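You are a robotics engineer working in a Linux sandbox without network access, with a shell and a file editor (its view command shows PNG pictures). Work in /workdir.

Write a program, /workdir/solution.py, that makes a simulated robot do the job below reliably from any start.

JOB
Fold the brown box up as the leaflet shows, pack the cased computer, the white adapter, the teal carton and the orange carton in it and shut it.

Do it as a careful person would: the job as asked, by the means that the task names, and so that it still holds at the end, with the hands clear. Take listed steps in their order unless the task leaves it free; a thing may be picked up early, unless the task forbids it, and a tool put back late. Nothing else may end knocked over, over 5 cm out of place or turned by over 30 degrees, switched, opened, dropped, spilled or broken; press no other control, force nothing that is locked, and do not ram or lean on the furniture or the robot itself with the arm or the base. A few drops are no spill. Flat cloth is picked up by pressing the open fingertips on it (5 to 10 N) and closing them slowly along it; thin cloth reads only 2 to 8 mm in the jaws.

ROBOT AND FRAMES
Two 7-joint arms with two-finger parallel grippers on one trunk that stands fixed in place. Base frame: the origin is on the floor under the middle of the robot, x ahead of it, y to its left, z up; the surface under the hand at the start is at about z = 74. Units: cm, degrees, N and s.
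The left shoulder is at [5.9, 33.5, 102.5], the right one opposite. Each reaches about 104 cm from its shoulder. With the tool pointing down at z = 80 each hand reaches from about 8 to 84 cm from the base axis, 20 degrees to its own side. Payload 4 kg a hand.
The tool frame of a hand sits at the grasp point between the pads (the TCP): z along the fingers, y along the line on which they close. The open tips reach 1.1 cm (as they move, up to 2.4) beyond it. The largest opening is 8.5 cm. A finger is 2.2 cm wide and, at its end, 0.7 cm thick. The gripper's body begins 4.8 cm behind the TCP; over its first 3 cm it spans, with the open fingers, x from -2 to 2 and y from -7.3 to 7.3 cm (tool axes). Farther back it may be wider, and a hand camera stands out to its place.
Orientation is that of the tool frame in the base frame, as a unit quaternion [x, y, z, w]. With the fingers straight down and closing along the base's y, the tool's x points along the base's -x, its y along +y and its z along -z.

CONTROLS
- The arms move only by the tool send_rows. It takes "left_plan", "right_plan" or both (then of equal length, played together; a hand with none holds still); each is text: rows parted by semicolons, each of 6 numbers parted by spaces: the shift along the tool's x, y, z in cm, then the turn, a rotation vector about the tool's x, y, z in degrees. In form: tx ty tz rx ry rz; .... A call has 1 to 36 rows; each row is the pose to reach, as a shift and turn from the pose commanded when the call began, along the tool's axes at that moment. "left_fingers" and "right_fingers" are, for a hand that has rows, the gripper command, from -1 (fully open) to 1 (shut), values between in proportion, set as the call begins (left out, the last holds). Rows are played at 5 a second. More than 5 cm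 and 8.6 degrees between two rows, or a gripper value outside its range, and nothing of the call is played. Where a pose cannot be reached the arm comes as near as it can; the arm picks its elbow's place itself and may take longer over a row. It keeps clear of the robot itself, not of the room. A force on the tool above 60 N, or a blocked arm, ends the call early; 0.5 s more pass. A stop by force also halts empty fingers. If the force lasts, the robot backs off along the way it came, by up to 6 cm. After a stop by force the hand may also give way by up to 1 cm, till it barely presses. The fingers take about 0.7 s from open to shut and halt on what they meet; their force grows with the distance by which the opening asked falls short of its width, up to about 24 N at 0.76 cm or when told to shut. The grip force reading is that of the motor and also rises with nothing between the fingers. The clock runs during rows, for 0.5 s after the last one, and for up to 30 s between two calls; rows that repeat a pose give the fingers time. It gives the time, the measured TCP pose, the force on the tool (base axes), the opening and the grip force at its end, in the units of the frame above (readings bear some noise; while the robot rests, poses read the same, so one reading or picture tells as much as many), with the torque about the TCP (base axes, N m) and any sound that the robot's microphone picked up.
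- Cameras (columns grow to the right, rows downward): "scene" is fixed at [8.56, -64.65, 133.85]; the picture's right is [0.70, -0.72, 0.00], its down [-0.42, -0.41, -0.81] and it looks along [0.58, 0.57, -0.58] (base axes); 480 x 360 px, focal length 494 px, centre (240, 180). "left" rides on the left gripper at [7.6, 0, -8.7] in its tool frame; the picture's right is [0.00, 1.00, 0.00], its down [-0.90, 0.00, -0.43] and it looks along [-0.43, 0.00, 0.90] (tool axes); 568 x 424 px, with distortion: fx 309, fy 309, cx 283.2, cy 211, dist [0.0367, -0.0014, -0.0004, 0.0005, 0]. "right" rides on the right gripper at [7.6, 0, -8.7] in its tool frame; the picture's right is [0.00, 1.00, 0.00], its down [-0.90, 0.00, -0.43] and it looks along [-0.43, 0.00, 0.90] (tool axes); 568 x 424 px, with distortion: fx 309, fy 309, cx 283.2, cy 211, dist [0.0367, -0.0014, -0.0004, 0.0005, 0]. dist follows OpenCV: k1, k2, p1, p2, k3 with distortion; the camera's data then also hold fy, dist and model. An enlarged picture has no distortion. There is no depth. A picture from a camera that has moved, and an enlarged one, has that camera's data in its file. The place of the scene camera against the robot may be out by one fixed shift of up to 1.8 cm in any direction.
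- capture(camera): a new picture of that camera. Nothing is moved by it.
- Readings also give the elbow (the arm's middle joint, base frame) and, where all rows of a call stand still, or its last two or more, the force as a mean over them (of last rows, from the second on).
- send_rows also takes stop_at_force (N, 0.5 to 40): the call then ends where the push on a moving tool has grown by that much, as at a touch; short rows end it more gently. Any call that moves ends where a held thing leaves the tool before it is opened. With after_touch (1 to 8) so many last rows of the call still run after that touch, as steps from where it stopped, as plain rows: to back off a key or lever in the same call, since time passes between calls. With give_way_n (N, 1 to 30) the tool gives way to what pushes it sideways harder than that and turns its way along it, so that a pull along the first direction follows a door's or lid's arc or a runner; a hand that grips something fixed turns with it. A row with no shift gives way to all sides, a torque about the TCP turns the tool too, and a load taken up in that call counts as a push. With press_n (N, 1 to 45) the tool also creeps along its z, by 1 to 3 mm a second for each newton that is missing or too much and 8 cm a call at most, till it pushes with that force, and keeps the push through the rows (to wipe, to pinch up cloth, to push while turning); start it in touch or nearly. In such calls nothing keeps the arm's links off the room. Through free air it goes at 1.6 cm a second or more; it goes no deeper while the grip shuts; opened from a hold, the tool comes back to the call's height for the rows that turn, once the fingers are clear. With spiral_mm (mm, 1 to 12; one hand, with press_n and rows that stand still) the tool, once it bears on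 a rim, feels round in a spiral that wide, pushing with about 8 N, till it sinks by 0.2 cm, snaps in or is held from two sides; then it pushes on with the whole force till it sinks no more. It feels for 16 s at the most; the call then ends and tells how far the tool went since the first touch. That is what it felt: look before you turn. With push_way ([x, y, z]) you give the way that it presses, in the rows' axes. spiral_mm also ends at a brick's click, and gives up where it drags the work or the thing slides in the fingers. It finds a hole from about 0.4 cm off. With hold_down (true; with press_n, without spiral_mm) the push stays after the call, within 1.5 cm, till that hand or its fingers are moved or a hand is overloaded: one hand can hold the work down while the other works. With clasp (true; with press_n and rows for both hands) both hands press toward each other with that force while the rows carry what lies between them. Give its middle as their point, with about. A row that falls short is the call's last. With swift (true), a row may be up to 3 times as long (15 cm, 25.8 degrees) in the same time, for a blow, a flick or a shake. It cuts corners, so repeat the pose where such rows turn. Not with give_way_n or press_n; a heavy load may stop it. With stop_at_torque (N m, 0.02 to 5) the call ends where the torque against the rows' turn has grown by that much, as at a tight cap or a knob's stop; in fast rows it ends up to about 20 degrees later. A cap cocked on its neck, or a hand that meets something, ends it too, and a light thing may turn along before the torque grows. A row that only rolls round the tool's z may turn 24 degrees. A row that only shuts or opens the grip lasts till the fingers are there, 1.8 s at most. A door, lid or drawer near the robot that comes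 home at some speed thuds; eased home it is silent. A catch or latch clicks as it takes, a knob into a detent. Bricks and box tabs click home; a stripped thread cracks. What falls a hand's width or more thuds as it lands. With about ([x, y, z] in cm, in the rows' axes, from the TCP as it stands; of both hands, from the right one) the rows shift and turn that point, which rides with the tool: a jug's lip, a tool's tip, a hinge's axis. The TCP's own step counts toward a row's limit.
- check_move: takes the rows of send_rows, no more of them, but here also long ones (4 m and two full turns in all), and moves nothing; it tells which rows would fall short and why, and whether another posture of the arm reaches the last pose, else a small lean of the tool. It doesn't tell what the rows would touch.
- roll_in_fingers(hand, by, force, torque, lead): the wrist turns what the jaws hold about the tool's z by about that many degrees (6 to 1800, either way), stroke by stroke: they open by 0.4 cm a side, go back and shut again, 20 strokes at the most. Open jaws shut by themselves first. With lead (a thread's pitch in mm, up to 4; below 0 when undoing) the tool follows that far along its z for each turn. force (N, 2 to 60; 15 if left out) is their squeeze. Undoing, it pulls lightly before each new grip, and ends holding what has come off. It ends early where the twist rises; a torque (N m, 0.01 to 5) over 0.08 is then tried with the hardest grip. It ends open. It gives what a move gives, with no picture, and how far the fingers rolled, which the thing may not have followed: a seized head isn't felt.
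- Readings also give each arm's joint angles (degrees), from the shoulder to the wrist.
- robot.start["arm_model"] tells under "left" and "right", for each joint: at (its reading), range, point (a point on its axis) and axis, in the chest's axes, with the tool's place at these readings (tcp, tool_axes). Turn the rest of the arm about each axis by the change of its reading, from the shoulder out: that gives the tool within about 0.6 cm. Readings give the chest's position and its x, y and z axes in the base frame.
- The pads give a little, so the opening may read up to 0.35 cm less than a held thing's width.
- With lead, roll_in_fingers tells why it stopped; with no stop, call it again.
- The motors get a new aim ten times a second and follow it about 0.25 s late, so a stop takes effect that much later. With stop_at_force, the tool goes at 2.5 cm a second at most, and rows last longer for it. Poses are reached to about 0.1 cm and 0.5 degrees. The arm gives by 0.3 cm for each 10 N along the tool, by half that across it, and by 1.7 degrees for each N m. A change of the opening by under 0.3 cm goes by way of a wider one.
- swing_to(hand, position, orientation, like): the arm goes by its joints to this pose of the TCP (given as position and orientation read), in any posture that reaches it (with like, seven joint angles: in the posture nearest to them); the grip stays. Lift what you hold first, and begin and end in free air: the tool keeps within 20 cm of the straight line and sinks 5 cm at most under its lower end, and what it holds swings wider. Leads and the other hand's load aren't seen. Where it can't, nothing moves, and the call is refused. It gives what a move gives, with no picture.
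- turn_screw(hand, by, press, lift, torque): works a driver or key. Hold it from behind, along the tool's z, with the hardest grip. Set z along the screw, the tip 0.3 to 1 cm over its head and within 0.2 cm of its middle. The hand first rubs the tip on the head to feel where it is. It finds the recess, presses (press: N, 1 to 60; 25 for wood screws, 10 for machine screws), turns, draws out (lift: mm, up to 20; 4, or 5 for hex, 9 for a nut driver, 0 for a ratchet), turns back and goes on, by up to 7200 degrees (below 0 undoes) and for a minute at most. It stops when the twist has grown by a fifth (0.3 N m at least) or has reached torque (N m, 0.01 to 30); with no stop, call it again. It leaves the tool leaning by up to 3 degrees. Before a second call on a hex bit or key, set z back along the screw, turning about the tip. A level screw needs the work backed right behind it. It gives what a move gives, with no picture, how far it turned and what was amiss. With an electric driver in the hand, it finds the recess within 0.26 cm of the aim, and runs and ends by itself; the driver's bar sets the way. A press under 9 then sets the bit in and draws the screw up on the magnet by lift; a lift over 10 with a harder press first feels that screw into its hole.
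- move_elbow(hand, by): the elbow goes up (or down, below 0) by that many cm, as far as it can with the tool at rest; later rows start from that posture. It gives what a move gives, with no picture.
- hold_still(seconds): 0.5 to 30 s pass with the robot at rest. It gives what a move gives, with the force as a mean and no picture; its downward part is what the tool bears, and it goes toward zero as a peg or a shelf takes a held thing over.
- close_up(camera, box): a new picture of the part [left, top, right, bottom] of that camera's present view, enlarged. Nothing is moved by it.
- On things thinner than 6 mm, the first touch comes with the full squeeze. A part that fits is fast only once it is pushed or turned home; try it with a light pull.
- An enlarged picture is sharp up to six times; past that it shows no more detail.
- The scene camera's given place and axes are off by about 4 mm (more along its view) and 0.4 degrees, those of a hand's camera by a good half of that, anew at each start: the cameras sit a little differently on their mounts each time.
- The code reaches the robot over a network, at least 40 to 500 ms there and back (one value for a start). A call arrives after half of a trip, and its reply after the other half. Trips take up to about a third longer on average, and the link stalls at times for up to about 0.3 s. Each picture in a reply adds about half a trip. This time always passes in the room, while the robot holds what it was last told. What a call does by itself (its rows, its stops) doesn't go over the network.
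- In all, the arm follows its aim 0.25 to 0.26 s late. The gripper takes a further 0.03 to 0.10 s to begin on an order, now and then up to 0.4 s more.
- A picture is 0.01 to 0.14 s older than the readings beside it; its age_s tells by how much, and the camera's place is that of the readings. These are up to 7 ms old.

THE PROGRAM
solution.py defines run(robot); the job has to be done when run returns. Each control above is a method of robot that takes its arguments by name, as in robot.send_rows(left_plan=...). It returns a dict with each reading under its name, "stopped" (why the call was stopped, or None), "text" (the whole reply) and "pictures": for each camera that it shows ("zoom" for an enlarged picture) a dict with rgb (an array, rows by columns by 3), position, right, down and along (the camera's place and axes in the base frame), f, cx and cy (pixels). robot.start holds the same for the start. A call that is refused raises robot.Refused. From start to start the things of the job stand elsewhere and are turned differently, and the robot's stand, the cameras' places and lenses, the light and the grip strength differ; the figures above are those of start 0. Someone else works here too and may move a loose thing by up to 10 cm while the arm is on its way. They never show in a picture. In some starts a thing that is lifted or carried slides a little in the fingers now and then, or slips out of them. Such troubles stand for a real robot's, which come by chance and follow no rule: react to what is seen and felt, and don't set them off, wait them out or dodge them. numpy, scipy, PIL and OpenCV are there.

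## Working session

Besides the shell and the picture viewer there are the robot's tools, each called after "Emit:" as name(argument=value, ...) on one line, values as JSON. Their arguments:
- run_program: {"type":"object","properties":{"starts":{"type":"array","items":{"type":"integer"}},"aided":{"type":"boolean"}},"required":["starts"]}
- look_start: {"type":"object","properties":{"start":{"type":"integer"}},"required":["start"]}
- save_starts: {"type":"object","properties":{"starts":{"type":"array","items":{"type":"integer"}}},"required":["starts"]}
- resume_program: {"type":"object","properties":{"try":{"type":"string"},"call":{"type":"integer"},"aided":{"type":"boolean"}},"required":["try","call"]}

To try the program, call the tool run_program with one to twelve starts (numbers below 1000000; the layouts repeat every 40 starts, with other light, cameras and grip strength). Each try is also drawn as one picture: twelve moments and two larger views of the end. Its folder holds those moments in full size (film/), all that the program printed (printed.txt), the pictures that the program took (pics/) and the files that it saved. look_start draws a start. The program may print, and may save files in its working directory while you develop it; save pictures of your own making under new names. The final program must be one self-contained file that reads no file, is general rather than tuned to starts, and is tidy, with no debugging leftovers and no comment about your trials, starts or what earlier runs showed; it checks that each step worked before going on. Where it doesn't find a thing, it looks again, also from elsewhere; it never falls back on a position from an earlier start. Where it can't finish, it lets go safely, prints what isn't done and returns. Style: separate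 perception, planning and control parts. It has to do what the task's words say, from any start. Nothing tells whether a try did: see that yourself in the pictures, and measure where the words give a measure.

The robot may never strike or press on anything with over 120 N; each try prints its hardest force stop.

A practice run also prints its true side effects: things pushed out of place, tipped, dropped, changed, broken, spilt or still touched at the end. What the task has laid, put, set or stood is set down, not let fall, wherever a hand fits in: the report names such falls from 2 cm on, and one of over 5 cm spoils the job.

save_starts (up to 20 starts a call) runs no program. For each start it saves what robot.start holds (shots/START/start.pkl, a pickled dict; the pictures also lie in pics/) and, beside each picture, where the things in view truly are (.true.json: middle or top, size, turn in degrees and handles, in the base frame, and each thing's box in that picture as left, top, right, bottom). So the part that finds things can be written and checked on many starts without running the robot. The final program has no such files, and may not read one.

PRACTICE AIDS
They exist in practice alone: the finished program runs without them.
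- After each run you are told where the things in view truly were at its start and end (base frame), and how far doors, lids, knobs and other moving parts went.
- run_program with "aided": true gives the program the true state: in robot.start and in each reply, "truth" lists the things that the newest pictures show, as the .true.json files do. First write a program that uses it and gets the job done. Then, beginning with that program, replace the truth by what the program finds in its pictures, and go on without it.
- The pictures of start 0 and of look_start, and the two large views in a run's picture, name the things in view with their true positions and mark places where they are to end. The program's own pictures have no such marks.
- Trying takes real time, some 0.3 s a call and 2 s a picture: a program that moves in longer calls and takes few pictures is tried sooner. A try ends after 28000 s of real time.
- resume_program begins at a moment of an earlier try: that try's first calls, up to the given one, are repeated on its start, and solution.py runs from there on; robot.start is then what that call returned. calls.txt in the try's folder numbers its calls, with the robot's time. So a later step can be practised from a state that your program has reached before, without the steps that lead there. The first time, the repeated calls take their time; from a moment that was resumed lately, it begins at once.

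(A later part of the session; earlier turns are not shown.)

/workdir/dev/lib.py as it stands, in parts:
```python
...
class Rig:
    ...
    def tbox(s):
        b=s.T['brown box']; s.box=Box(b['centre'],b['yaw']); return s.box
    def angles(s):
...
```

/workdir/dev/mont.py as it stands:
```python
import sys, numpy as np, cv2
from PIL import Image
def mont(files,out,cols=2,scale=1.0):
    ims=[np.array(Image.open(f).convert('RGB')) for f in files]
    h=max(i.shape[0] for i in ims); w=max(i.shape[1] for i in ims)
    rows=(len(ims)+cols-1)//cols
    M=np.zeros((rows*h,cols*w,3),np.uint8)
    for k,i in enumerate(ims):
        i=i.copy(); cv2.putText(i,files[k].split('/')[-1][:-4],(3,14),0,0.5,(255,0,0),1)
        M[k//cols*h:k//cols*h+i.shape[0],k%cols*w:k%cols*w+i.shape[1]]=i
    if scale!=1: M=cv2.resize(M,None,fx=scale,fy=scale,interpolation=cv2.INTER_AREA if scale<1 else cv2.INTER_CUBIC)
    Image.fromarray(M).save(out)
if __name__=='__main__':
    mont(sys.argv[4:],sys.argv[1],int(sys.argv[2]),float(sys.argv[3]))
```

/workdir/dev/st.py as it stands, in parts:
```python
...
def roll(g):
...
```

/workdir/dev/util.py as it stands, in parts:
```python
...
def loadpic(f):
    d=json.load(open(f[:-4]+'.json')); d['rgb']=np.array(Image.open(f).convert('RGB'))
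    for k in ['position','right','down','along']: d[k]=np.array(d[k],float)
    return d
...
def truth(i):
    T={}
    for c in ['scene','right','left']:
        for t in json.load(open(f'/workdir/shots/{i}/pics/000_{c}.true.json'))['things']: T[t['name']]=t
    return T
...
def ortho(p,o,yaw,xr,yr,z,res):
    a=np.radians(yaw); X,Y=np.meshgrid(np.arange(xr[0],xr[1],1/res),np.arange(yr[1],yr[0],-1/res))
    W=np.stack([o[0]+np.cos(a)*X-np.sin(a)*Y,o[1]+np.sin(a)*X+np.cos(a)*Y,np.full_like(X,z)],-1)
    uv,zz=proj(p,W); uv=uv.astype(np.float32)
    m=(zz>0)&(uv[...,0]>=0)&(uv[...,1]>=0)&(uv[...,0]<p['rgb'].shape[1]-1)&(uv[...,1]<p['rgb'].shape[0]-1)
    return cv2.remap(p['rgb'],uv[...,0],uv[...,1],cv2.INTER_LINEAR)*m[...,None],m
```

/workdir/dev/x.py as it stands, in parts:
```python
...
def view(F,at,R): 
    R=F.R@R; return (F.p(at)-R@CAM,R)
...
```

View /tmp/m.png

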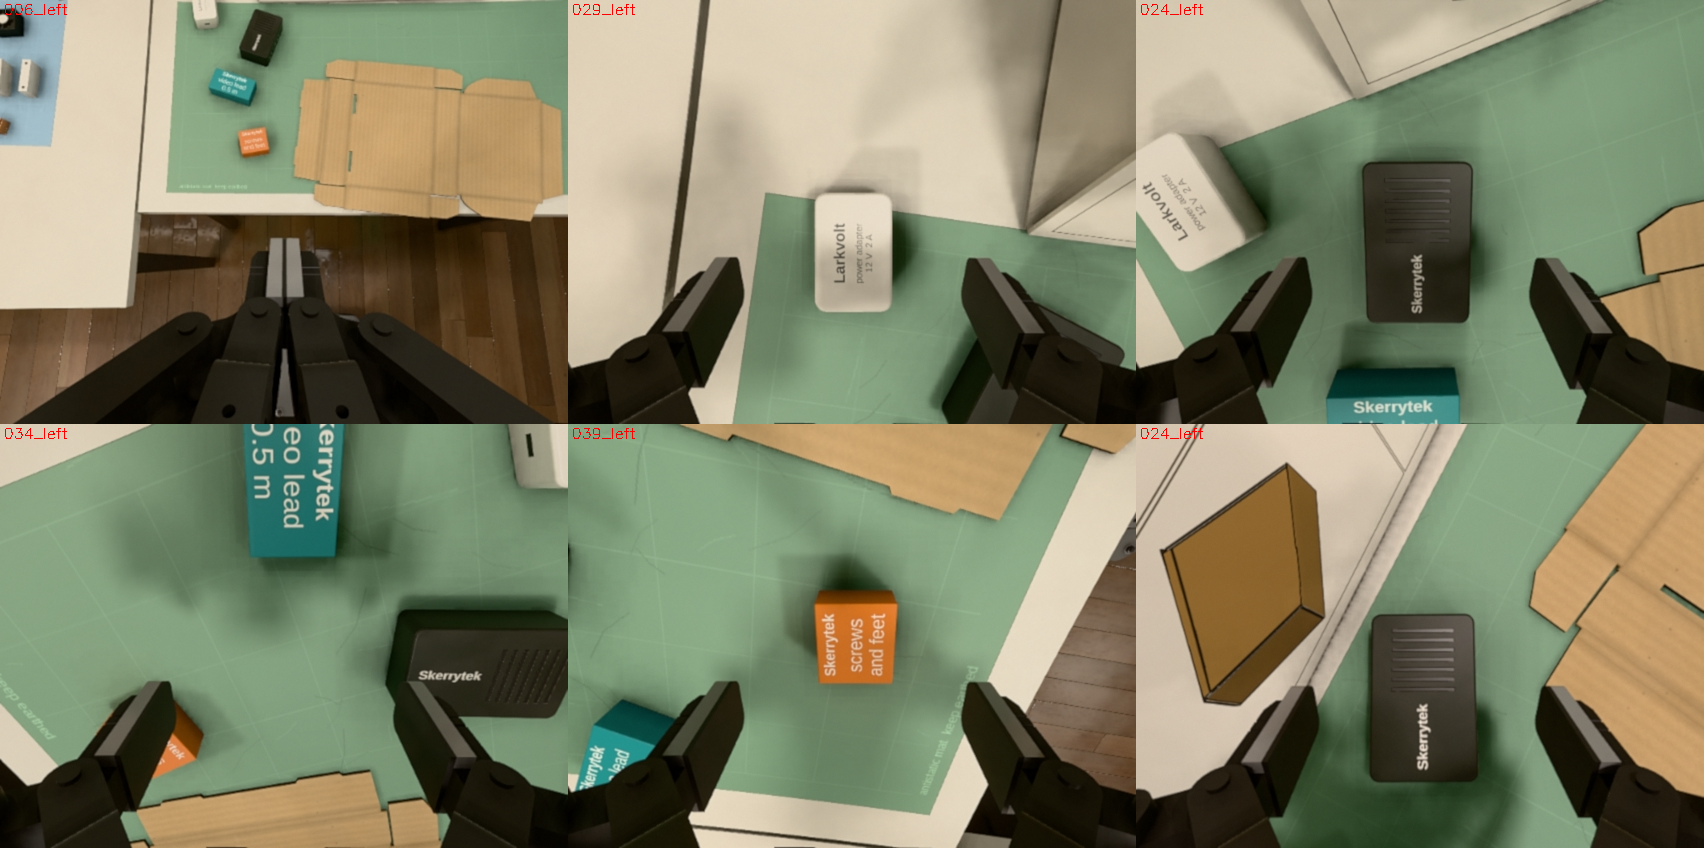

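```bash
cd /workdir; cat > /tmp/a.py <<'E'
import sys,glob; sys.path.insert(0,'dev')
from util import *
np.set_printoptions(precision=1,suppress=True,linewidth=200)
names=set()
for i in range(40): names|=set(truth(i))
print([n for n in names if 'brown' not in n])
for s in [0,1,3,7,9,13,18,23,30,33,36,38]:
    M=0
    for f in ('006_left','007_right'):
        p=loadpic(f'runs/044_start{s}/pics/{f}.png'); o,m=ortho(p,(0,0),0,(25,105),(-70,60),74,4); r,g,b=o.astype(float).transpose(2,0,1)
        M=M|cv2.morphologyEx(((g>1.12*r)&(g>1.08*b)&(g<1.9*r)&(g>50)).astype(np.uint8),cv2.MORPH_OPEN,np.ones((5,5)))
    v,u=np.nonzero(M); T=truth(s)
    print(s,np.percentile(u,[0.2,99.8])/4+25,60-np.percentile(v,[0.2,99.8])/4,[(t['centre'],t['size'],t['yaw'],t.get('tilt')) for n,t in T.items() if 'leaf' in n])
E
python3 /tmp/a.py;  python3 dev/mont.py /tmp/m.png 3 1 shots/{33,9,38}/pics/000_scene.png
```

```text
['copper heat sink', 'white adapter', 'orange carton', 'cased computer', 'teal carton', 'white spacer']
0 [38.5 74.8] [ 28.2 -55.5] []
1 [53.2 89.8] [ 17.5 -64.8] []
3 [43.8 79.8] [ 18.  -64.5] []
7 [38.8 75.1] [ 18.2 -64.5] []
9 [43.8 80.5] [ 28.8 -54.8] []
13 [43.8 80.2] [ 38.  -45.2] []
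18 [48.5 85. ] [ 18. -65.] []
23 [54.  90.2] [ 37.8 -45. ] []
30 [43.8 80.5] [ 18.2 -65. ] []
33 [48.8 84.8] [ 17.5 -64.8] []
36 [53.8 90.5] [ 18.2 -65.2] []
38 [43.5 79.5] [ 18. -64.] []
```

View /tmp/m.png

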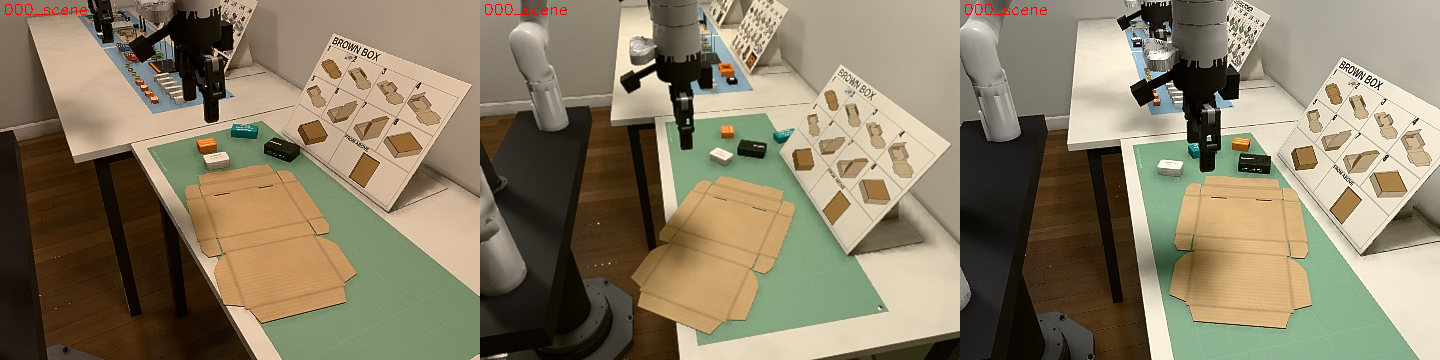

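```bash
mkdir -p /workdir/src; cd /workdir/src; cat > a_base.py <<'E'
"""Fold the brown box from its flat blank, pack four things into it and shut it.

Units are cm, degrees, N and s.  A pose is a pair (TCP position, 3 x 3 tool axes).
The box frame has its origin under the middle of the box's floor, with y toward the
lid, z up and x along the hinge of the lid (toward the robot, once the blank is lined up).
"""
from collections import namedtuple

import cv2
import numpy as np
from scipy.optimize import least_squares
from scipy.spatial.transform import Rotation

# ======================================================================================
# Geometry: the robot, the box and the things to pack
# ======================================================================================

X, Y, UP = np.eye(3)
TABLE = 74.0
HANDS = ('left', 'right')
SHOULDER = {'left': np.array([5.9, 33.5, 102.5]), 'right': np.array([5.9, -33.5, 102.5])}
POSTURE = {'left': [-8, 21, -27, 90, 10, 71, -21], 'right': [-6, 34, -43, 82, 23, 73, -39]}
REACH = 70.3                         # from the shoulder to the wrist, with some bend left
WRIST = np.array([0, 0, -31.07])     # this and the next two are in the tool frame
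CAMERA = np.array([7.6, 0, -8.7])
TIP = np.array([0, 0, 2.33])         # the end of the shut fingers
OPEN = 8.5

CARD = 0.27                          # thickness of the card
HALF_X, HALF_Y = 9.65, 7.4           # from the middle of the floor to its creases
WALL = 4.11                          # height of the walls, crease to crease
LID, LID_HALF_X = 13.8, 9.2
WING, FLAP = 3.25, 3.27

# spot: the thing's place in the box; across: the size that is gripped when it goes in;
# heading: where the hand's camera then points; colour: ranges of (light, red, blue).
Item = namedtuple('Item', 'name size spot across heading colour')
ITEMS = (
    Item('cased computer', (8.4, 5.4, 2.7), (-3.6, -1.8), 1, 180,
         ((0.0, 0.55), (-0.06, 0.08), (-0.25, 0.04))),
    Item('white adapter', (6.2, 4.0, 2.5), (4.7, -2.3), 1, 180,
         ((0.6, 3.0), (-0.035, 0.05), (-0.04, 0.03))),
    Item('teal carton', (7.4, 3.8, 2.4), (4.1, 3.6), 1, 180,
         ((0.2, 1.5), (-0.5, -0.11), (-0.02, 0.1))),
    Item('orange carton', (4.6, 4.0, 2.2), (-4.0, 3.5), 0, -90,
         ((0.3, 1.6), (0.115, 0.5), (-0.3, -0.06))),
)


class Trouble(Exception):
    """A step did not work."""


def sind(angle):
    return np.sin(np.radians(angle))


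def cosd(angle):
    return np.cos(np.radians(angle))


def wrap(angle, period=360):
    return (angle + period / 2) % period - period / 2


def bearing(vector):
    return np.degrees(np.arctan2(vector[1], vector[0]))


def level(heading):
    return np.array([cosd(heading), sind(heading), 0.0])


def turn(axis, angle):
    return Rotation.from_rotvec(np.asarray(axis, float) * np.radians(angle)).as_matrix()


def tilt(lean, toward):
    """The turn that leans a hand's wrist over by `lean`, toward a heading."""
    return turn(np.cross(UP, level(toward)), lean)


def hand_axes(heading, lean=0, toward=0):
    """Tool axes with the fingers down and the camera on the side `heading`, then leaned."""
    x = level(heading)
    return tilt(lean, toward) @ np.stack([x, np.cross(x, UP), -UP], 1)


def blend(a, b, share):
    step = Rotation.from_matrix(a[1].T @ b[1]).as_rotvec() * share
    return a[0] + (b[0] - a[0]) * share, a[1] @ Rotation.from_rotvec(step).as_matrix()


def raised(pose, height):
    return pose[0] + UP * height, pose[1]


class Frame:
    """An upright frame that lies on the table."""

    def __init__(self, x, y, yaw):
        self.state = np.array([x, y, yaw], float)
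        self.origin = np.array([x, y, TABLE])
        self.yaw = yaw
        self.axes = turn(UP, yaw)

    def world(self, points):
        return self.origin + np.asarray(points, float) @ self.axes.T

    def local(self, points):
        return (np.asarray(points, float) - self.origin) @ self.axes

    def pose(self, point, axes, part=TIP):
        """The pose that has the tool's point `part` at `point`; all given in this frame."""
        axes = self.axes @ axes
        return self.world(point) - axes @ part, axes

    def offset_to(self, other):
        step = other.state - self.state
        return np.array([step[0], step[1], wrap(step[2])])

    def moved(self, step):
        return Frame(*(self.state + step))


def slab(outline, low=0.0, high=CARD):
    """The corners of a convex solid with upright sides."""
    return np.array([(x, y, z) for z in (low, high) for x, y in outline], float)


def block(half_x, y0, y1, low=0.0, high=CARD):
    return slab([(-half_x, y0), (half_x, y0), (half_x, y1), (-half_x, y1)], low, high)


def both_sides(solid):
    return [solid, solid * (-1, 1, 1)]


def cuboid(size):
    return block(size[0] / 2, -size[1] / 2, size[1] / 2, 0, size[2])


SIDES = (both_sides(slab([(9.65, -7.1), (13.77, -7.1), (13.77, 7.06), (9.65, 7.06)]))
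         + both_sides(slab([(9.95, -7.1), (13.6, -7.1), (13.6, -10.4), (12.6, -12.45), (9.95, -12.45)]))
         + both_sides(slab([(9.95, 7.06), (13.55, 7.06), (13.55, 9.95), (12.6, 11.9), (9.95, 11.9)])))
FRONT = ([block(9.8, -11.51, -7.4), slab([(9.35, -11.51), (9.15, -16.2), (-9.15, -16.2), (-9.35, -11.51)])]
         + both_sides(slab([(3.6, -16.2), (7.1, -16.2), (7.1, -16.5), (3.6, -16.5)])))
BACK = [block(9.8, 7.4, 11.51), block(9.2, 11.51, 25.31)]
WINGS = both_sides(slab([(9.2, 12.1), (10.4, 12.7), (11.5, 13.8), (12.2, 15.0), (12.45, 15.8),
                         (12.45, 23.4), (9.2, 24.6)]))
LID_FLAP = [slab([(8.65, 25.31), (7.5, 28.58), (-7.5, 28.58), (-8.65, 25.31)])]
FLOOR = [block(9.65, -7.4, 7.4)]
TRAY = [block(9.8, -7.55, 7.3, 0, 4.25)]

# What the box looks like at each stage: `solids` have edges in known places, while
# `unsure` are spaces somewhere within which sprung-back flaps may stand.
Shape = namedtuple('Shape', 'solids unsure')
FLAT = Shape(FLOOR + SIDES + FRONT + BACK + WINGS + LID_FLAP, [])
E
cat > b_see.py <<'E'


# ======================================================================================
# Perception
# ======================================================================================

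MAT_TONE = np.array([0.76, 1.0, 0.88], np.float32)      # the green mat under white light
CARD_COLOUR = ((0.55, 1.6), (0.04, 0.115), (-0.13, -0.045))
MAT_COLOUR = ((0.3, 1.4), (-0.13, -0.055), (-0.085, -0.02))
# The hand's own open fingers in its picture: one of them, as (right, down) per unit of depth.
OWN_FINGER = np.array([(0.31, 0.12), (0.46, 0.12), (0.68, 0.32), (1.0, 0.42), (1.0, 0.8),
                       (0.55, 0.8), (0.52, 0.55), (0.38, 0.5), (0.31, 0.3)])

Mat = namedtuple('Mat', 'near far left right')


def sample(image, pixels):
    """The image's values at an array of shape (rows, columns, 2) of pixel places."""
    pixels = pixels.astype(np.float32)
    return cv2.remap(image, pixels[..., 0], pixels[..., 1], cv2.INTER_LINEAR,
                     borderMode=cv2.BORDER_REPLICATE)


def shades(tone):
    """Lightness, and how much redder and bluer than green a colour is."""
    total = tone.sum(-1) + 0.06
    return total / 3, (tone[..., 0] - tone[..., 1]) / total, (tone[..., 2] - tone[..., 1]) / total


def has_colour(tone, ranges):
    return np.all([(low <= v) & (v <= high) for v, (low, high) in zip(shades(tone), ranges)], 0)


class Camera:
    """What has been learned of one hand's camera: its colour cast and its error of mounting."""

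    def __init__(self):
        self.gain = None
        self.mount = np.zeros(6)     # a shift and a turn, in the camera's own axes

    def balance(self, rgb):
        if self.gain is None:
            red, green, blue = np.moveaxis(rgb, -1, 0)
            mat = (green > 1.12 * red) & (green < 1.9 * red) & (green > 1.03 * blue) & (green > 50)
            if mat.mean() < 0.02:
                return rgb / 150
            self.gain = MAT_TONE / np.median(rgb[mat], 0)
        return rgb * self.gain


class View:
    """One picture, and the mapping from the room into it."""

    def __init__(self, picture, camera):
        self.camera = camera
        self.tone = camera.balance(cv2.GaussianBlur(picture['rgb'].astype(np.float32), (0, 0), 0.7))
        self.position = np.array(picture['position'], float)
        self.axes = np.array([picture[key] for key in ('right', 'down', 'along')], float).T
        self.focal = np.array([picture['f'], picture.get('fy') or picture['f']])
        self.centre = np.array([picture['cx'], picture['cy']])
        self.lens = np.zeros(5) if picture.get('dist') is None else picture['dist']

    def project(self, points, mount=None):
        mount = self.camera.mount if mount is None else mount
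        seen = (points - self.position) @ self.axes - mount[:3]
        seen = seen @ Rotation.from_rotvec(np.radians(mount[3:])).as_matrix()
        x, y = (np.clip(seen[..., i] / np.maximum(seen[..., 2], 0.1), -3, 3) for i in (0, 1))
        k1, k2, p1, p2, k3 = self.lens
        r2 = np.minimum(x * x + y * y, 2)
        scale = 1 + r2 * (k1 + r2 * (k2 + r2 * k3))
        bent = (x * scale + 2 * p1 * x * y + p2 * (r2 + 2 * x * x),
                y * scale + 2 * p2 * x * y + p1 * (r2 + 2 * y * y))
        return np.stack(bent, -1) * self.focal + self.centre

    def shows(self, pixels, margin=2):
        size = np.array(self.tone.shape[1::-1]) - 1
        return np.all((pixels >= margin) & (pixels <= size - margin), -1)

    def clear_of_fingers(self, pixels):
        mask = np.ones(self.tone.shape[:2], np.float32)
        for side in (1, -1):
            cv2.fillPoly(mask, [np.int32(OWN_FINGER * (side, 1) * self.focal + self.centre)], 0)
        return self.shows(pixels) & (sample(mask, pixels) > 0.5)


class Plan:
    """A level grid over a part of the table; its rows run along x and its columns along y."""

    def __init__(self, x_range, y_range, height, cell):
        self.cell = cell
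        x, y = np.meshgrid(np.arange(*x_range, cell), np.arange(*y_range, cell), indexing='ij')
        self.points = np.stack([x, y, np.full_like(x, TABLE + height)], -1)

    def picture(self, view):
        pixels = view.project(self.points)
        return sample(view.tone, pixels), view.clear_of_fingers(pixels)

    def stencil(self, polygons, yaw, radius):
        """The polygons, turned by `yaw`, as a mask around the middle of a square of cells."""
        half = int(radius / self.cell)
        mask = np.zeros((2 * half + 1,) * 2, np.uint8)
        for polygon in polygons:
            cells = (polygon @ turn(UP, yaw).T)[:, 1::-1] / self.cell + half
            cv2.fillConvexPoly(mask, cv2.convexHull(np.int32(np.round(cells * 16))), 1, shift=4)
        return mask.astype(np.float32)


def correlate(image, kernel):
    return cv2.filter2D(image.astype(np.float32), -1, kernel, borderType=cv2.BORDER_CONSTANT)


def find_mat(views):
    plan = Plan((20, 110), (-85, 65), 0, 0.5)
    green = np.any([has_colour(tone, MAT_COLOUR) & seen for tone, seen in map(plan.picture, views)], 0)
    green = cv2.morphologyEx(green.astype(np.uint8), cv2.MORPH_OPEN, np.ones((4, 4)))
    if green.sum() < 2000:
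        return None
    (near, right), (far, left) = np.percentile(plan.points[green > 0][:, :2], (0.2, 99.8), 0)
    return Mat(near, far, left, right)


def search_blank(views):
    """Where the flat blank roughly lies, anywhere in the views."""
    plan = Plan((15, 110), (-85, 55), CARD, 0.7)
    votes = 0
    for tone, seen in map(plan.picture, views):
        light, red, _ = shades(tone)
        votes = votes + seen * (has_colour(tone, CARD_COLOUR) * 1.0 - ((red < 0.03) & (light > 0.4)))
    best = (0, None)
    for yaw in range(0, 360, 3):
        inside = plan.stencil(FLAT.solids, yaw, 33)
        score = correlate(np.sign(votes), 2 * inside - cv2.dilate(inside, np.ones((7, 7)))) / inside.sum()
        if score.max() > best[0]:
            best = (score.max(), Frame(*plan.points.reshape(-1, 3)[score.argmax(), :2], yaw))
    return best[1] if best[0] > 0.6 else None


def outline(view, frame, shape):
    """Points of the box's outline in this view (box frame), and their outward ways in the picture."""
    covered = np.zeros(view.tone.shape[:2], np.float32)
    points, normals = [], []
    for index, solid in enumerate(shape.solids + shape.unsure):
        pixels = view.project(frame.world(solid))
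        hull = cv2.convexHull(pixels.astype(np.float32), returnPoints=False)[:, 0]
        cv2.fillConvexPoly(covered, np.int32(np.round(pixels[hull] * 16)), 1, shift=4)
        if index >= len(shape.solids):
            continue
        for a, b in zip(hull, np.roll(hull, -1)):
            count = int(np.linalg.norm(solid[b] - solid[a]) / 0.4)
            along = pixels[b] - pixels[a]
            for share in (np.arange(count) + 0.5) / max(count, 1):
                points.append(solid[a] + share * (solid[b] - solid[a]))
                normals.append(np.array([along[1], -along[0]]) / (np.linalg.norm(along) + 1e-9))
    points, normals = np.array(points), np.array(normals)
    pixels = view.project(frame.world(points))
    beyond = pixels[:, None] + normals[:, None] * np.array([2.0, 4.0, 6.0])[:, None]
    free = (sample(covered, beyond).max(1) < 0.5) & view.shows(pixels, 7)
    return points[free], normals[free]


Edges = namedtuple('Edges', 'view points normals pixels expected')


def card_edges(view, frame, shape, window):
    """Where card gives way to mat or table, within `window` pixels of the expected outline."""
    points, normals = outline(view, frame, shape)
    if not len(points):
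        return Edges(view, points, normals, normals, 0)
    gap = 7                                               # half pixels to either side of an edge
    steps = np.arange(-2 * window - gap, 2 * window + gap + 1) / 2
    pixels = view.project(frame.world(points))
    light, red, blue = shades(sample(view.tone, pixels[:, None] + normals[:, None] * steps[:, None]))
    warmth = 2 * red - blue
    inner, outer = warmth[:, :-2 * gap], warmth[:, 2 * gap:]
    fits = (inner > 0.17) & (outer < 0.08) & (light[:, 2 * gap:] > 0.25) & (light[:, :-2 * gap] > 0.2)
    middle = (inner + outer) / 2
    before, after = warmth[:, gap:-gap] - middle, warmth[:, gap + 1:1 - gap] - middle
    place = steps[gap:-gap] + 0.5 * before / np.maximum(before - after, 1e-6)
    slack = np.where(fits & (before >= 0) & (after < 0), np.abs(place), np.inf)
    found = np.isfinite(slack.min(1))
    shift = place[np.arange(len(points)), slack.argmin(1)]
    return Edges(view, points[found], normals[found], (pixels + normals * shift[:, None])[found], len(points))


def edge_errors(edges, frame, mount=None):
    return ((edges.view.project(frame.world(edges.points), mount) - edges.pixels) * edges.normals).sum(1)


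def fit_box(views, frame, shape, windows=(14, 8, 4, 3), calibrate=False):
    """The box frame that lays the shape's outline on the views, or None if they don't show it.

    With `calibrate`, the mounting errors of the cameras are worked out along with it.
    """
    cameras = list(dict.fromkeys(view.camera for view in views)) if calibrate else []
    mounts = np.array([camera.mount for camera in cameras]).reshape(-1, 6)
    spread = np.array([0.15, 0.15, 0.25, 0.2, 0.2, 0.2])
    for window in windows:
        found = [card_edges(view, frame, shape, window) for view in views]
        if sum(len(edges.points) for edges in found) < 25:
            return None

        def errors(values):
            tried = dict(zip(cameras, values[3:].reshape(-1, 6)))
            misses = np.concatenate([edge_errors(edges, frame.moved(values[:3]), tried.get(edges.view.camera))
                                     for edges in found])
            damped = misses / (1 + (5 * misses / window) ** 2) ** 0.45
            return np.r_[damped, values[:3] * (0.3, 0.3, 0.1), 1.5 * (values[3:].reshape(-1, 6) / spread).ravel()]

        values = least_squares(errors, np.r_[0, 0, 0, mounts.ravel()], max_nfev=25).x
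        frame, mounts = frame.moved(values[:3]), values[3:].reshape(-1, 6)
        for camera, mount in zip(cameras, mounts):
            camera.mount = mount
    close = [np.abs(edge_errors(edges, frame)) < 1.5 for edges in found]
    ways = np.concatenate([edges.normals[near] @ edges.view.axes[:2, :2].T for edges, near in zip(found, close)])
    fit_box.info = (len(ways), sum(edges.expected for edges in found), np.linalg.eigvalsh(ways.T @ ways)[0],
                    np.concatenate([edge_errors(edges, frame) for edges in found]).std())
    if len(ways) < 0.25 * sum(edges.expected for edges in found) or np.linalg.eigvalsh(ways.T @ ways)[0] < 5:
        return None
    return frame
E
cat > /tmp/t1.py <<'E'
import sys,glob,time; sys.path.insert(0,'/workdir/dev')
from util import *
exec(open('/workdir/src/a_base.py').read()+open('/workdir/src/b_see.py').read())
np.set_printoptions(precision=2,suppress=True,linewidth=200)
S=[0,1,3,7,9,13,18,23,30,33,36,38]
ALL=[]
for s in S:
    T=truth(s); C={h:Camera() for h in HANDS}; t0=time.time()
    fs=[f for f in sorted(glob.glob(f'/workdir/runs/044_start{s}/pics/0*.png')) if '000_' not in f][:6]
    V=[View(loadpic(f),C[f.split('_')[-1][:-4]]) for f in fs]
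    b=T['brown box']; tr=Frame(*b['centre'][:2],b['yaw'])
    mat=find_mat(V[:2]); F=search_blank(V[:2]); t1=time.time()
    F1=fit_box(V[:2],F,FLAT); i1=fit_box.info
    F2=fit_box(V,F1,FLAT,calibrate=True)
    print(s,np.array(mat),tr.offset_to(F),tr.offset_to(F1),tr.offset_to(F2),np.array(fit_box.info),C['left'].mount,C['right'].mount,round(t1-t0,1),round(time.time()-t1,1))
    for v in V:
        e=card_edges(v,F2,FLAT,4); r=edge_errors(e,F2); d=np.linalg.norm(F2.world(e.points)-v.position,axis=1)
        ALL.append(np.c_[e.points,-r,-r*d/309])
A=np.concatenate(ALL); np.save('/tmp/A.npy',A)
for sx in (1,-1):
  key=np.round(np.c_[A[:,0],A[:,1]]/1.2); 
  for k in np.unique(key,axis=0):
    m=(key==k).all(1)
    if m.sum()>25 and k[0]*sx>=0 and abs(np.median(A[m,4]))>0.04: print(A[m,:2].mean(0),m.sum(),np.round(np.median(A[m,4]),2),end=' | ')
print(np.median(A[A[:,2]>0.2,3]),np.median(A[A[:,2]<0.1,3]))
E
python3 /tmp/t1.py
```

```text
0 [ 39.   75.   28.5 -55. ] [-0.3 -0.4  1. ] [-0.01 -0.41  0.14] [ 0.   -0.17  0.05] [1316.   1869.    513.48    0.56] [ 0.13 -0.05 -0.05  0.06  0.37  0.15] [-0.1  -0.24  0.28 -0.14 -0.21 -0.04] 0.5 1.2
1 [ 54.  90.  18. -64.] [-0.2 -0.1  2. ] [-0.37 -0.1   0.59] [ 0.06 -0.16  0.37] [1157.   1770.    467.41    0.53] [ 0.05 -0.06  0.21  0.06 -0.06  0.22] [ 0.19 -0.28 -0.06  0.09 -0.12  0.07] 0.5 1.2
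3 [ 44.5  80.   18.  -64. ] [-0.7  0.4  2. ] [0.03 0.01 0.22] [-0.04  0.11  0.13] [1233.   1786.    499.64    0.71] [ 0.02  0.06 -0.32 -0.04 -0.07 -0.06] [-0.17 -0.07 -0.17 -0.18 -0.01  0.  ] 0.5 1.2
7 [ 39.5  75.5  18.5 -63.5] [-0.  -0.1 -3. ] [ 0.09  0.27 -0.5 ] [-0.07  0.02 -0.41] [1124.   1763.    407.04    0.65] [ 0.06  0.02  0.02 -0.16 -0.37  0.18] [-0.01  0.07 -0.05 -0.08  0.22  0.  ] 0.5 1.2
9 [ 44.5  80.5  29.  -54. ] [ 0.2 -0.1  1. ] [0.5  0.28 0.63] [ 0.04 -0.04  0.64] [1062.   1735.    355.68    0.59] [-0.02  0.01  0.51  0.04  0.01  0.01] [ 0.08  0.1   0.39 -0.15  0.2   0.06] 0.4 1.0
13 [ 44.5  80.5  38.  -44.5] [-0.5 -0.2  1. ] [ 0.09 -0.25  0.61] [ 0.03 -0.11  0.49] [1321.   1871.    438.53    0.5 ] [ 0.24 -0.01 -0.01 -0.14 -0.11  0.07] [-0.04  0.07  0.29  0.09 -0.2  -0.07] 0.5 1.6
18 [ 49.5  85.5  18.5 -64. ] [-0.1  0.1  1. ] [0.13 0.01 0.36] [-0.01  0.13  0.26] [1187.   1441.    463.11    0.46] [-0.11  0.08  0.33 -0.1  -0.15 -0.06] [ 0.09 -0.04  0.21 -0.06 -0.05 -0.08] 0.4 1.1
23 [ 54.5  90.5  38.  -44.5] [ 0.2 -0.2  0. ] [ 0.44 -0.15  0.07] [ 0.17 -0.12  0.08] [1277.   1900.    501.23    0.45] [ 0.03  0.11  0.17 -0.09 -0.03 -0.09] [ 0.11 -0.04  0.19 -0.17 -0.07 -0.11] 0.5 1.2
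30 [ 44.5  80.5  18.5 -64.5] [-0.   0.3  2. ] [0.45 0.09 0.53] [ 0.14 -0.11  0.47] [1437.   1816.    535.35    0.55] [ 0.04  0.15  0.18 -0.15  0.2  -0.02] [-0.04  0.05  0.4  -0.16  0.05  0.1 ] 0.5 1.3
33 [ 49.5  85.   17.5 -64. ] [ 0.2 -0.4 -1. ] [ 0.06 -0.31 -0.26] [ 0.02 -0.26 -0.03] [1432.   1811.    506.51    0.4 ] [-0.18  0.01  0.12  0.04 -0.13  0.04] [ 0.22 -0.02 -0.24 -0.03 -0.17 -0.05] 0.5 1.0
36 [ 54.5  90.5  18.5 -64.5] [ 0.3 -0.3  0. ] [ 0.45 -0.22  0.7 ] [0.07 0.08 0.15] [ 976.   1463.    380.      0.47] [ 0.08 -0.09  0.06  0.06  0.15  0.06] [-0.17  0.22  0.07 -0.11 -0.22  0.22] 0.5 1.0
38 [ 44.5  79.5  18.  -63.5] [-0.1 -0.1  0. ] [-0.25  0.22 -0.37] [-0.05  0.02 -0.49] [1393.   1813.    470.13    0.62] [-0.09 -0.09 -0.1   0.18  0.11  0.14] [-0.04  0.02 -0.7  -0.    0.08  0.14] 0.5 1.4
[ 7.72 27.97] 34 0.09 | [ 8.75 25.42] 67 0.1 | [ 8.29 26.34] 112 0.12 | [ 7.93 27.35] 75 0.11 | [  9.18 -15.46] 114 -0.06 | [  9.63 -12.18] 135 0.06 | [ 9.53 12.06] 66 0.18 | [ 9.6  24.45] 72 0.08 | [ 9.2  24.84] 48 0.21 | [ 10.83 -12.45] 94 0.05 | [10.96 13.26] 120 0.08 | [11.93 11.9 ] 117 -0.06 | [12.37 15.61] 90 0.06 | [12.45 16.86] 93 0.09 | [12.45 18.12] 95 0.09 | [12.45 19.17] 65 0.09 | [12.45 20.23] 83 0.1 | [12.45 21.5 ] 74 0.1 | [12.45 22.7 ] 67 0.09 | [12.69 11.7 ] 32 -0.07 | [-12.7   11.71] 58 -0.05 | [-11.85  14.4 ] 174 -0.05 | [-12.45  16.86] 171 0.04 | [-10.96  13.26] 169 0.05 | [ -9.28 -13.22] 112 0.07 | [ -9.62 -12.18] 113 0.08 | [-9.57 12.2 ] 91 0.11 | [-9.6  24.45] 104 0.05 | [-9.2  24.86] 85 0.07 | [-8.74 25.42] 95 0.05 | 0.018883042036026518 0.016518875954899166
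```

```bash
cd /workdir/src; python3 - <<'E'
s=open('a_base.py').read()
s=s.replace("""BACK = [block(9.8, 7.4, 11.51), block(9.2, 11.51, 25.31)]
WINGS = both_sides(slab([(9.2, 12.1), (10.4, 12.7), (11.5, 13.8), (12.2, 15.0), (12.45, 15.8),
                         (12.45, 23.4), (9.2, 24.6)]))
LID_FLAP = [slab([(8.65, 25.31), (7.5, 28.58), (-7.5, 28.58), (-8.65, 25.31)])]""","""BACK = [block(9.8, 7.4, 11.51), block(9.3, 11.51, 25.31)]
WINGS = both_sides(slab([(9.3, 12.0), (10.4, 12.65), (11.5, 13.8), (12.2, 15.0), (12.5, 15.8),
                         (12.5, 23.4), (9.3, 24.62)]))
LID_FLAP = [slab([(8.7, 25.31), (7.57, 28.58), (-7.57, 28.58), (-8.7, 25.31)])]""")
open('a_base.py','w').write(s)
E
cat >> b_see.py <<'E'


def item_edges(view, item, frame):
    """Points on the edges of a thing that face the camera, and their cross ways in the picture."""
    corners = cuboid(item.size)
    eye = frame.local(view.position)
    shares = np.linspace(0.15, 0.85, 12)[:, None]
    points, ways = [], []
    for i in range(4):
        along = corners[(i + 1) % 4] - corners[i]
        faces_camera = (eye - corners[i]) @ np.cross(along, UP) > 0.15 * eye[2] * np.linalg.norm(along)
        for start in [corners[i + 4]] + [corners[i]] * int(faces_camera):
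            points.append(start + shares * along)
            ends = view.project(frame.world([start, start + along]))
            way = (ends[1] - ends[0]) / np.linalg.norm(ends[1] - ends[0])
            ways.append(np.tile((way[1], -way[0]), (len(shares), 1)))
    return np.concatenate(points), np.concatenate(ways)


def fit_item(view, item, frame, floor=0.0):
    """Lay the thing's edges on the view, from a rough place; gives the frame and how well it fits."""
    logs = np.log(view.tone + 0.08)
    grid = np.stack(np.meshgrid(*[np.linspace(-1, 1, 7)] * 3), -1).reshape(-1, 3)
    for span, half_gap in ((0.9, 2.5), (0.3, 1.5), (0.1, 1.5)):
        points, ways = item_edges(view, item, frame)
        states = frame.state + grid * span * (1, 1, 12)
        cos, sin = cosd(states[:, 2:]), sind(states[:, 2:])
        pixels = view.project(np.stack(np.broadcast_arrays(
            states[:, :1] + cos * points[:, 0] - sin * points[:, 1],
            states[:, 1:2] + sin * points[:, 0] + cos * points[:, 1], TABLE + floor + points[:, 2]), -1))
        seen = view.clear_of_fingers(pixels[len(grid) // 2][None])[0]
        if seen.mean() < 0.45:
            return frame, 0.0
        contrast = np.linalg.norm(sample(logs, pixels + ways * half_gap) - sample(logs, pixels - ways * half_gap), axis=-1)
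        scores = (contrast / (contrast + 0.3))[:, seen].mean(1)
        frame = Frame(*states[scores.argmax()])
    return frame, scores.max()


def find_item(view, item, x_range, y_range, floor=0.0):
    """The thing's frame, if the view shows it within these bounds."""
    plan = Plan(np.add(x_range, (-6, 6)), np.add(y_range, (-6, 6)), floor + item.size[2], 0.25)
    tone, seen = plan.picture(view)
    coloured = has_colour(tone, item.colour) & seen
    logs = np.log(cv2.GaussianBlur(tone, (0, 0), 0.8) + 0.08)
    slopes = np.gradient(logs, axis=(0, 1))
    half = np.array(item.size[:2]) / 2
    best, yaws = np.zeros(seen.shape), np.zeros(seen.shape)
    for yaw in range(0, 180, 10):
        top = plan.stencil([block(half[0] - 0.2, 0.2 - half[1], half[1] - 0.2)], yaw, 6)
        fill = correlate(coloured, top / top.sum())
        sides = []
        for axis in (0, 1):
            way = level(yaw + 90 * axis)
            slope = np.linalg.norm(slopes[0] * way[0] + slopes[1] * way[1], axis=-1)
            slope = np.where(seen, slope / (slope + 0.1), 0.15)
            strip = block(0.2, -0.7 * half[1 - axis], 0.7 * half[1 - axis]) + X * half[axis]
            for sign in (1, -1):
                side = plan.stencil([strip * sign], yaw + 90 * axis, 6)
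                sides.append(correlate(slope, side / side.sum()))
        score = np.clip((fill - 0.4) / 0.3, 0, 1) * (np.mean(sides, 0) + np.min(sides, 0)) / 2
        yaws[score > best] = yaw
        best = np.maximum(best, score)
    margin = int(6 / plan.cell)
    inner = np.s_[margin:-margin, margin:-margin]
    place = np.unravel_index(best[inner].argmax(), best[inner].shape)
    find_item.info = (best[inner][place], 0)
    if best[inner][place] < 0.25:
        return None
    rough = plan.points[inner][place]
    frame, score = max((fit_item(view, item, Frame(rough[0], rough[1], yaws[inner][place] + quarter), floor)
                        for quarter in (0, 90)), key=lambda fit: fit[1])
    find_item.info = (best[inner][place], score)
    return frame if score > 0.35 else None
E
cat > /tmp/t2.py <<'E'
import sys,glob,time; sys.path.insert(0,'/workdir/dev')
from util import *
exec(open('/workdir/src/a_base.py').read()+open('/workdir/src/b_see.py').read())
np.set_printoptions(precision=2,suppress=True,linewidth=200)
S=[0,1,3,7,9,13,18,23,30,33,36,38]
R={}
for s in S:
    T=truth(s); C={h:Camera() for h in HANDS}; t0=time.time()
    fs=[f for f in sorted(glob.glob(f'/workdir/runs/044_start{s}/pics/0*.png')) if '000_' not in f]
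    V=[View(loadpic(f),C[f.split('_')[-1][:-4]]) for f in fs]
    mat=find_mat(V[:2]); F=search_blank(V[:2]); fit_box(V[:6],fit_box(V[:2],F,FLAT),FLAT,calibrate=True)
    for k,v in enumerate(V):
        if 2<=k<6: continue
        for j,it in enumerate(ITEMS):
            t=T[it.name]; tr=Frame(*t['centre'][:2],t['yaw'])
            if s==23 and j==2 and k>=8: tr=Frame(75.3,34.6,-109)
            if s==33 and j==3 and k>=9: tr=Frame(72.1,7.5,178)
            f=find_item(v,it,(mat.near-2,mat.far+9),(mat.left-45,mat.left+2))
            vis=v.clear_of_fingers(v.project(tr.world(cuboid(it.size)))[None]).mean()
            e=None if f is None else np.r_[tr.offset_to(f)[:2],wrap(f.yaw-tr.yaw,180)]
            ok=e is not None and np.hypot(*e[:2])<0.45 and abs(e[2])<4
            if ok: R.setdefault((j,k>=6),[]).append([*np.abs(e),*find_item.info])
            elif e is not None or vis>0.8 : print(s,k,it.name,vis,e,np.array(find_item.info))
            else: R.setdefault((j,'none'),[]).append(find_item.info)
for k,v in R.items(): print(k,len(v),np.min(v,0),np.max(v,0))
E
time python3 /tmp/t2.py
```

```text
1 7 white adapter 1.0 [ 0.38  0.42 -0.2 ] [0.53 0.52]
1 9 teal carton 0.375 [-0.62 -0.87 -5.4 ] [0.48 0.38]
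7 0 cased computer 0.5 [-4.1  16.75 31.  ] [0.5  0.63]
7 1 cased computer 0.5 [ -4.02 -18.85  25.  ] [0.51 0.63]
13 7 cased computer 0.625 [-0.03  0.35  4.  ] [0.42 0.6 ]
13 8 white adapter 0.125 [ 20.65 -16.87 -86.8 ] [0.52 0.42]
13 9 orange carton 1.0 [ 0.47 -0.18 -1.2 ] [0.74 0.75]
23 0 white adapter 0.5 [-0.55 -0.05 54.8 ] [0.37 0.42]
23 1 teal carton 0.625 [ -0.77  -2.23 -15.4 ] [0.45 0.53]
23 8 cased computer 0.625 [-0.17 -0.05 49.2 ] [0.48 0.38]
30 6 white adapter 0.625 [ 0.88  0.83 43.4 ] [0.4  0.46]
30 7 orange carton 0.75 [-0.18  0.18 13.4 ] [0.62 0.63]
33 7 orange carton 0.875 None [0.23 0.  ]
36 1 white adapter 1.0 [-1.23 -0.98 30.4 ] [0.38 0.42]
38 0 cased computer 1.0 [ 0.1   0.45 -0.6 ] [0.75 0.78]
38 7 teal carton 0.5 [ -0.45  -0.95 -25.6 ] [0.34 0.36]
(0, False) 21 [0.02 0.02 0.2  0.67 0.74] [0.33 0.4  1.8  0.81 0.83]
(1, False) 20 [0.   0.02 0.   0.48 0.6 ] [0.2  0.32 1.4  0.76 0.77]
(2, False) 23 [0.02 0.   0.   0.6  0.68] [0.33 0.35 1.2  0.77 0.81]
(3, False) 24 [0.   0.   0.   0.35 0.68] [0.18 0.27 2.2  0.75 0.79]
(0, True) 10 [0.02 0.   0.   0.47 0.64] [0.15 0.17 0.6  0.79 0.77]
(1, 'none') 19 [0. 0.] [0.47 0.35]
(2, 'none') 22 [0. 0.] [0.14 0.  ]
(3, 'none') 19 [0. 0.] [0.14 0.  ]
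(0, 'none') 20 [0. 0.] [0.52 0.31]
(1, True) 12 [0.   0.   0.   0.48 0.57] [0.13 0.18 2.4  0.75 0.74]
(3, True) 10 [0.   0.   0.   0.71 0.72] [0.1  0.12 1.   0.8  0.79]
(2, True) 8 [0.03 0.   0.   0.52 0.66] [0.08 0.13 0.8  0.79 0.76]
real	3m3.975s
user	3m12.369s
sys	0m0.575s
```

```bash
cd /workdir; for r in 030 031 032; do wc -l runs/${r}_start27/printed.txt; done; cat runs/032_start27/printed.txt | cut -c1-150 | head -110; python3 -c "
import json
print(json.load(open('shots/27/pics/000_right.true.json'))['things'][0])"
```

```text
64 runs/030_start27/printed.txt
26 runs/031_start27/printed.txt
15 runs/032_start27/printed.txt
[2] up [ 1.  -5.9  4.1] [-0.  -3.  -0.1] RS90 LS80 RFE89 LFE87 RBE79 LBE84 FW80 WT57 IW24 box[45.7, -23.8, 74.2] 178.0 t0
[3] shut 4.5 4.52 0.6 [ 1.1 -5.4  3.3] [ 0.4 -1.6  1.9] LS83 LFE98 FW89 WT61 IW32 box[45.7, -23.7, 74.2] 179.0 t0
  STOP 4 stopped in row 3 (left hand): the held thing left the tool; the commanded pose is now the measured one
[5] shut 4.1 4.04 1.2 [ 1.  -5.6  2.6] [ 1.7 -1.3  3.1] LS87 LFE90 FW86 WT79 IW35 box[45.8, -23.7, 74.2] 179.0 t0
  STOP 6 stopped in row 3 (left hand): the held thing left the tool; the commanded pose is now the measured one
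[7] shut 3.6 3.55 4.1 [ 1.  -5.8  1.7] [ 0.8 -1.1  2.9] LS89 WT89 IW44 box[45.7, -23.6, 74.2] 179.0 t0
  STOP 8 stopped in row 3 (left hand): the held thing left the tool; the commanded pose is now the measured one
[9] shut 3.2 3.20 2.9 [ 0.8 -6.   0.6] [ 0.1 -0.8  4.4] FW89 WT97 IW47 box[45.8, -23.6, 74.2] 179.0 t0
[10] shut 2.4 2.29 2.4 [ 1.  -6.4  0.4] [0.1 0.2 0.9] WT90 IW71 box[45.7, -23.6, 74.2] 179.0 t0
[11] shut 1.7 1.90 10.9 [ 1.  -6.7  0.5] [0.9 3.5 1. ] WT81 IW85 box[45.8, -23.6, 74.2] 179.0 t0
[12] shut 1 1.14 12.0 [ 1.  -7.1  0.5] [-0.6  2.9  0.8] WT70 IW108 box[45.8, -23.5, 74.1] 179.0 t0
[13] shut 0 0.95 32.8 [ 0.9 -7.2  0.5] [1.3 2.3 2.6] IW109 box[45.8, -23.5, 74.2] 179.0 t0
[14] open [ 0.9 -7.2  0.5] [0.2 0.5 0.5] WT76 IW102 box[45.8, -23.7, 74.2] 179.0 t0
[16] rel [ 0.8 -7.3  8.9] [-0.2 -0.   0.7] 
[40.5, 55.6, -27.0, 58.7, 23.5, 70.0, -64.0] [-37.6, 30.4, -39.6, 130.3, -13.5, 26.6, -77.1] 242.6
{'name': 'brown box', 'centre': [50.8, -18.1, 74.1], 'size': [19.3, 14.8, 0.3], 'yaw': 177.0, 'tilt': 0, 'foot_top_z': [74.0, 74.3], 'box': [286, 68, 444, 243]}
```

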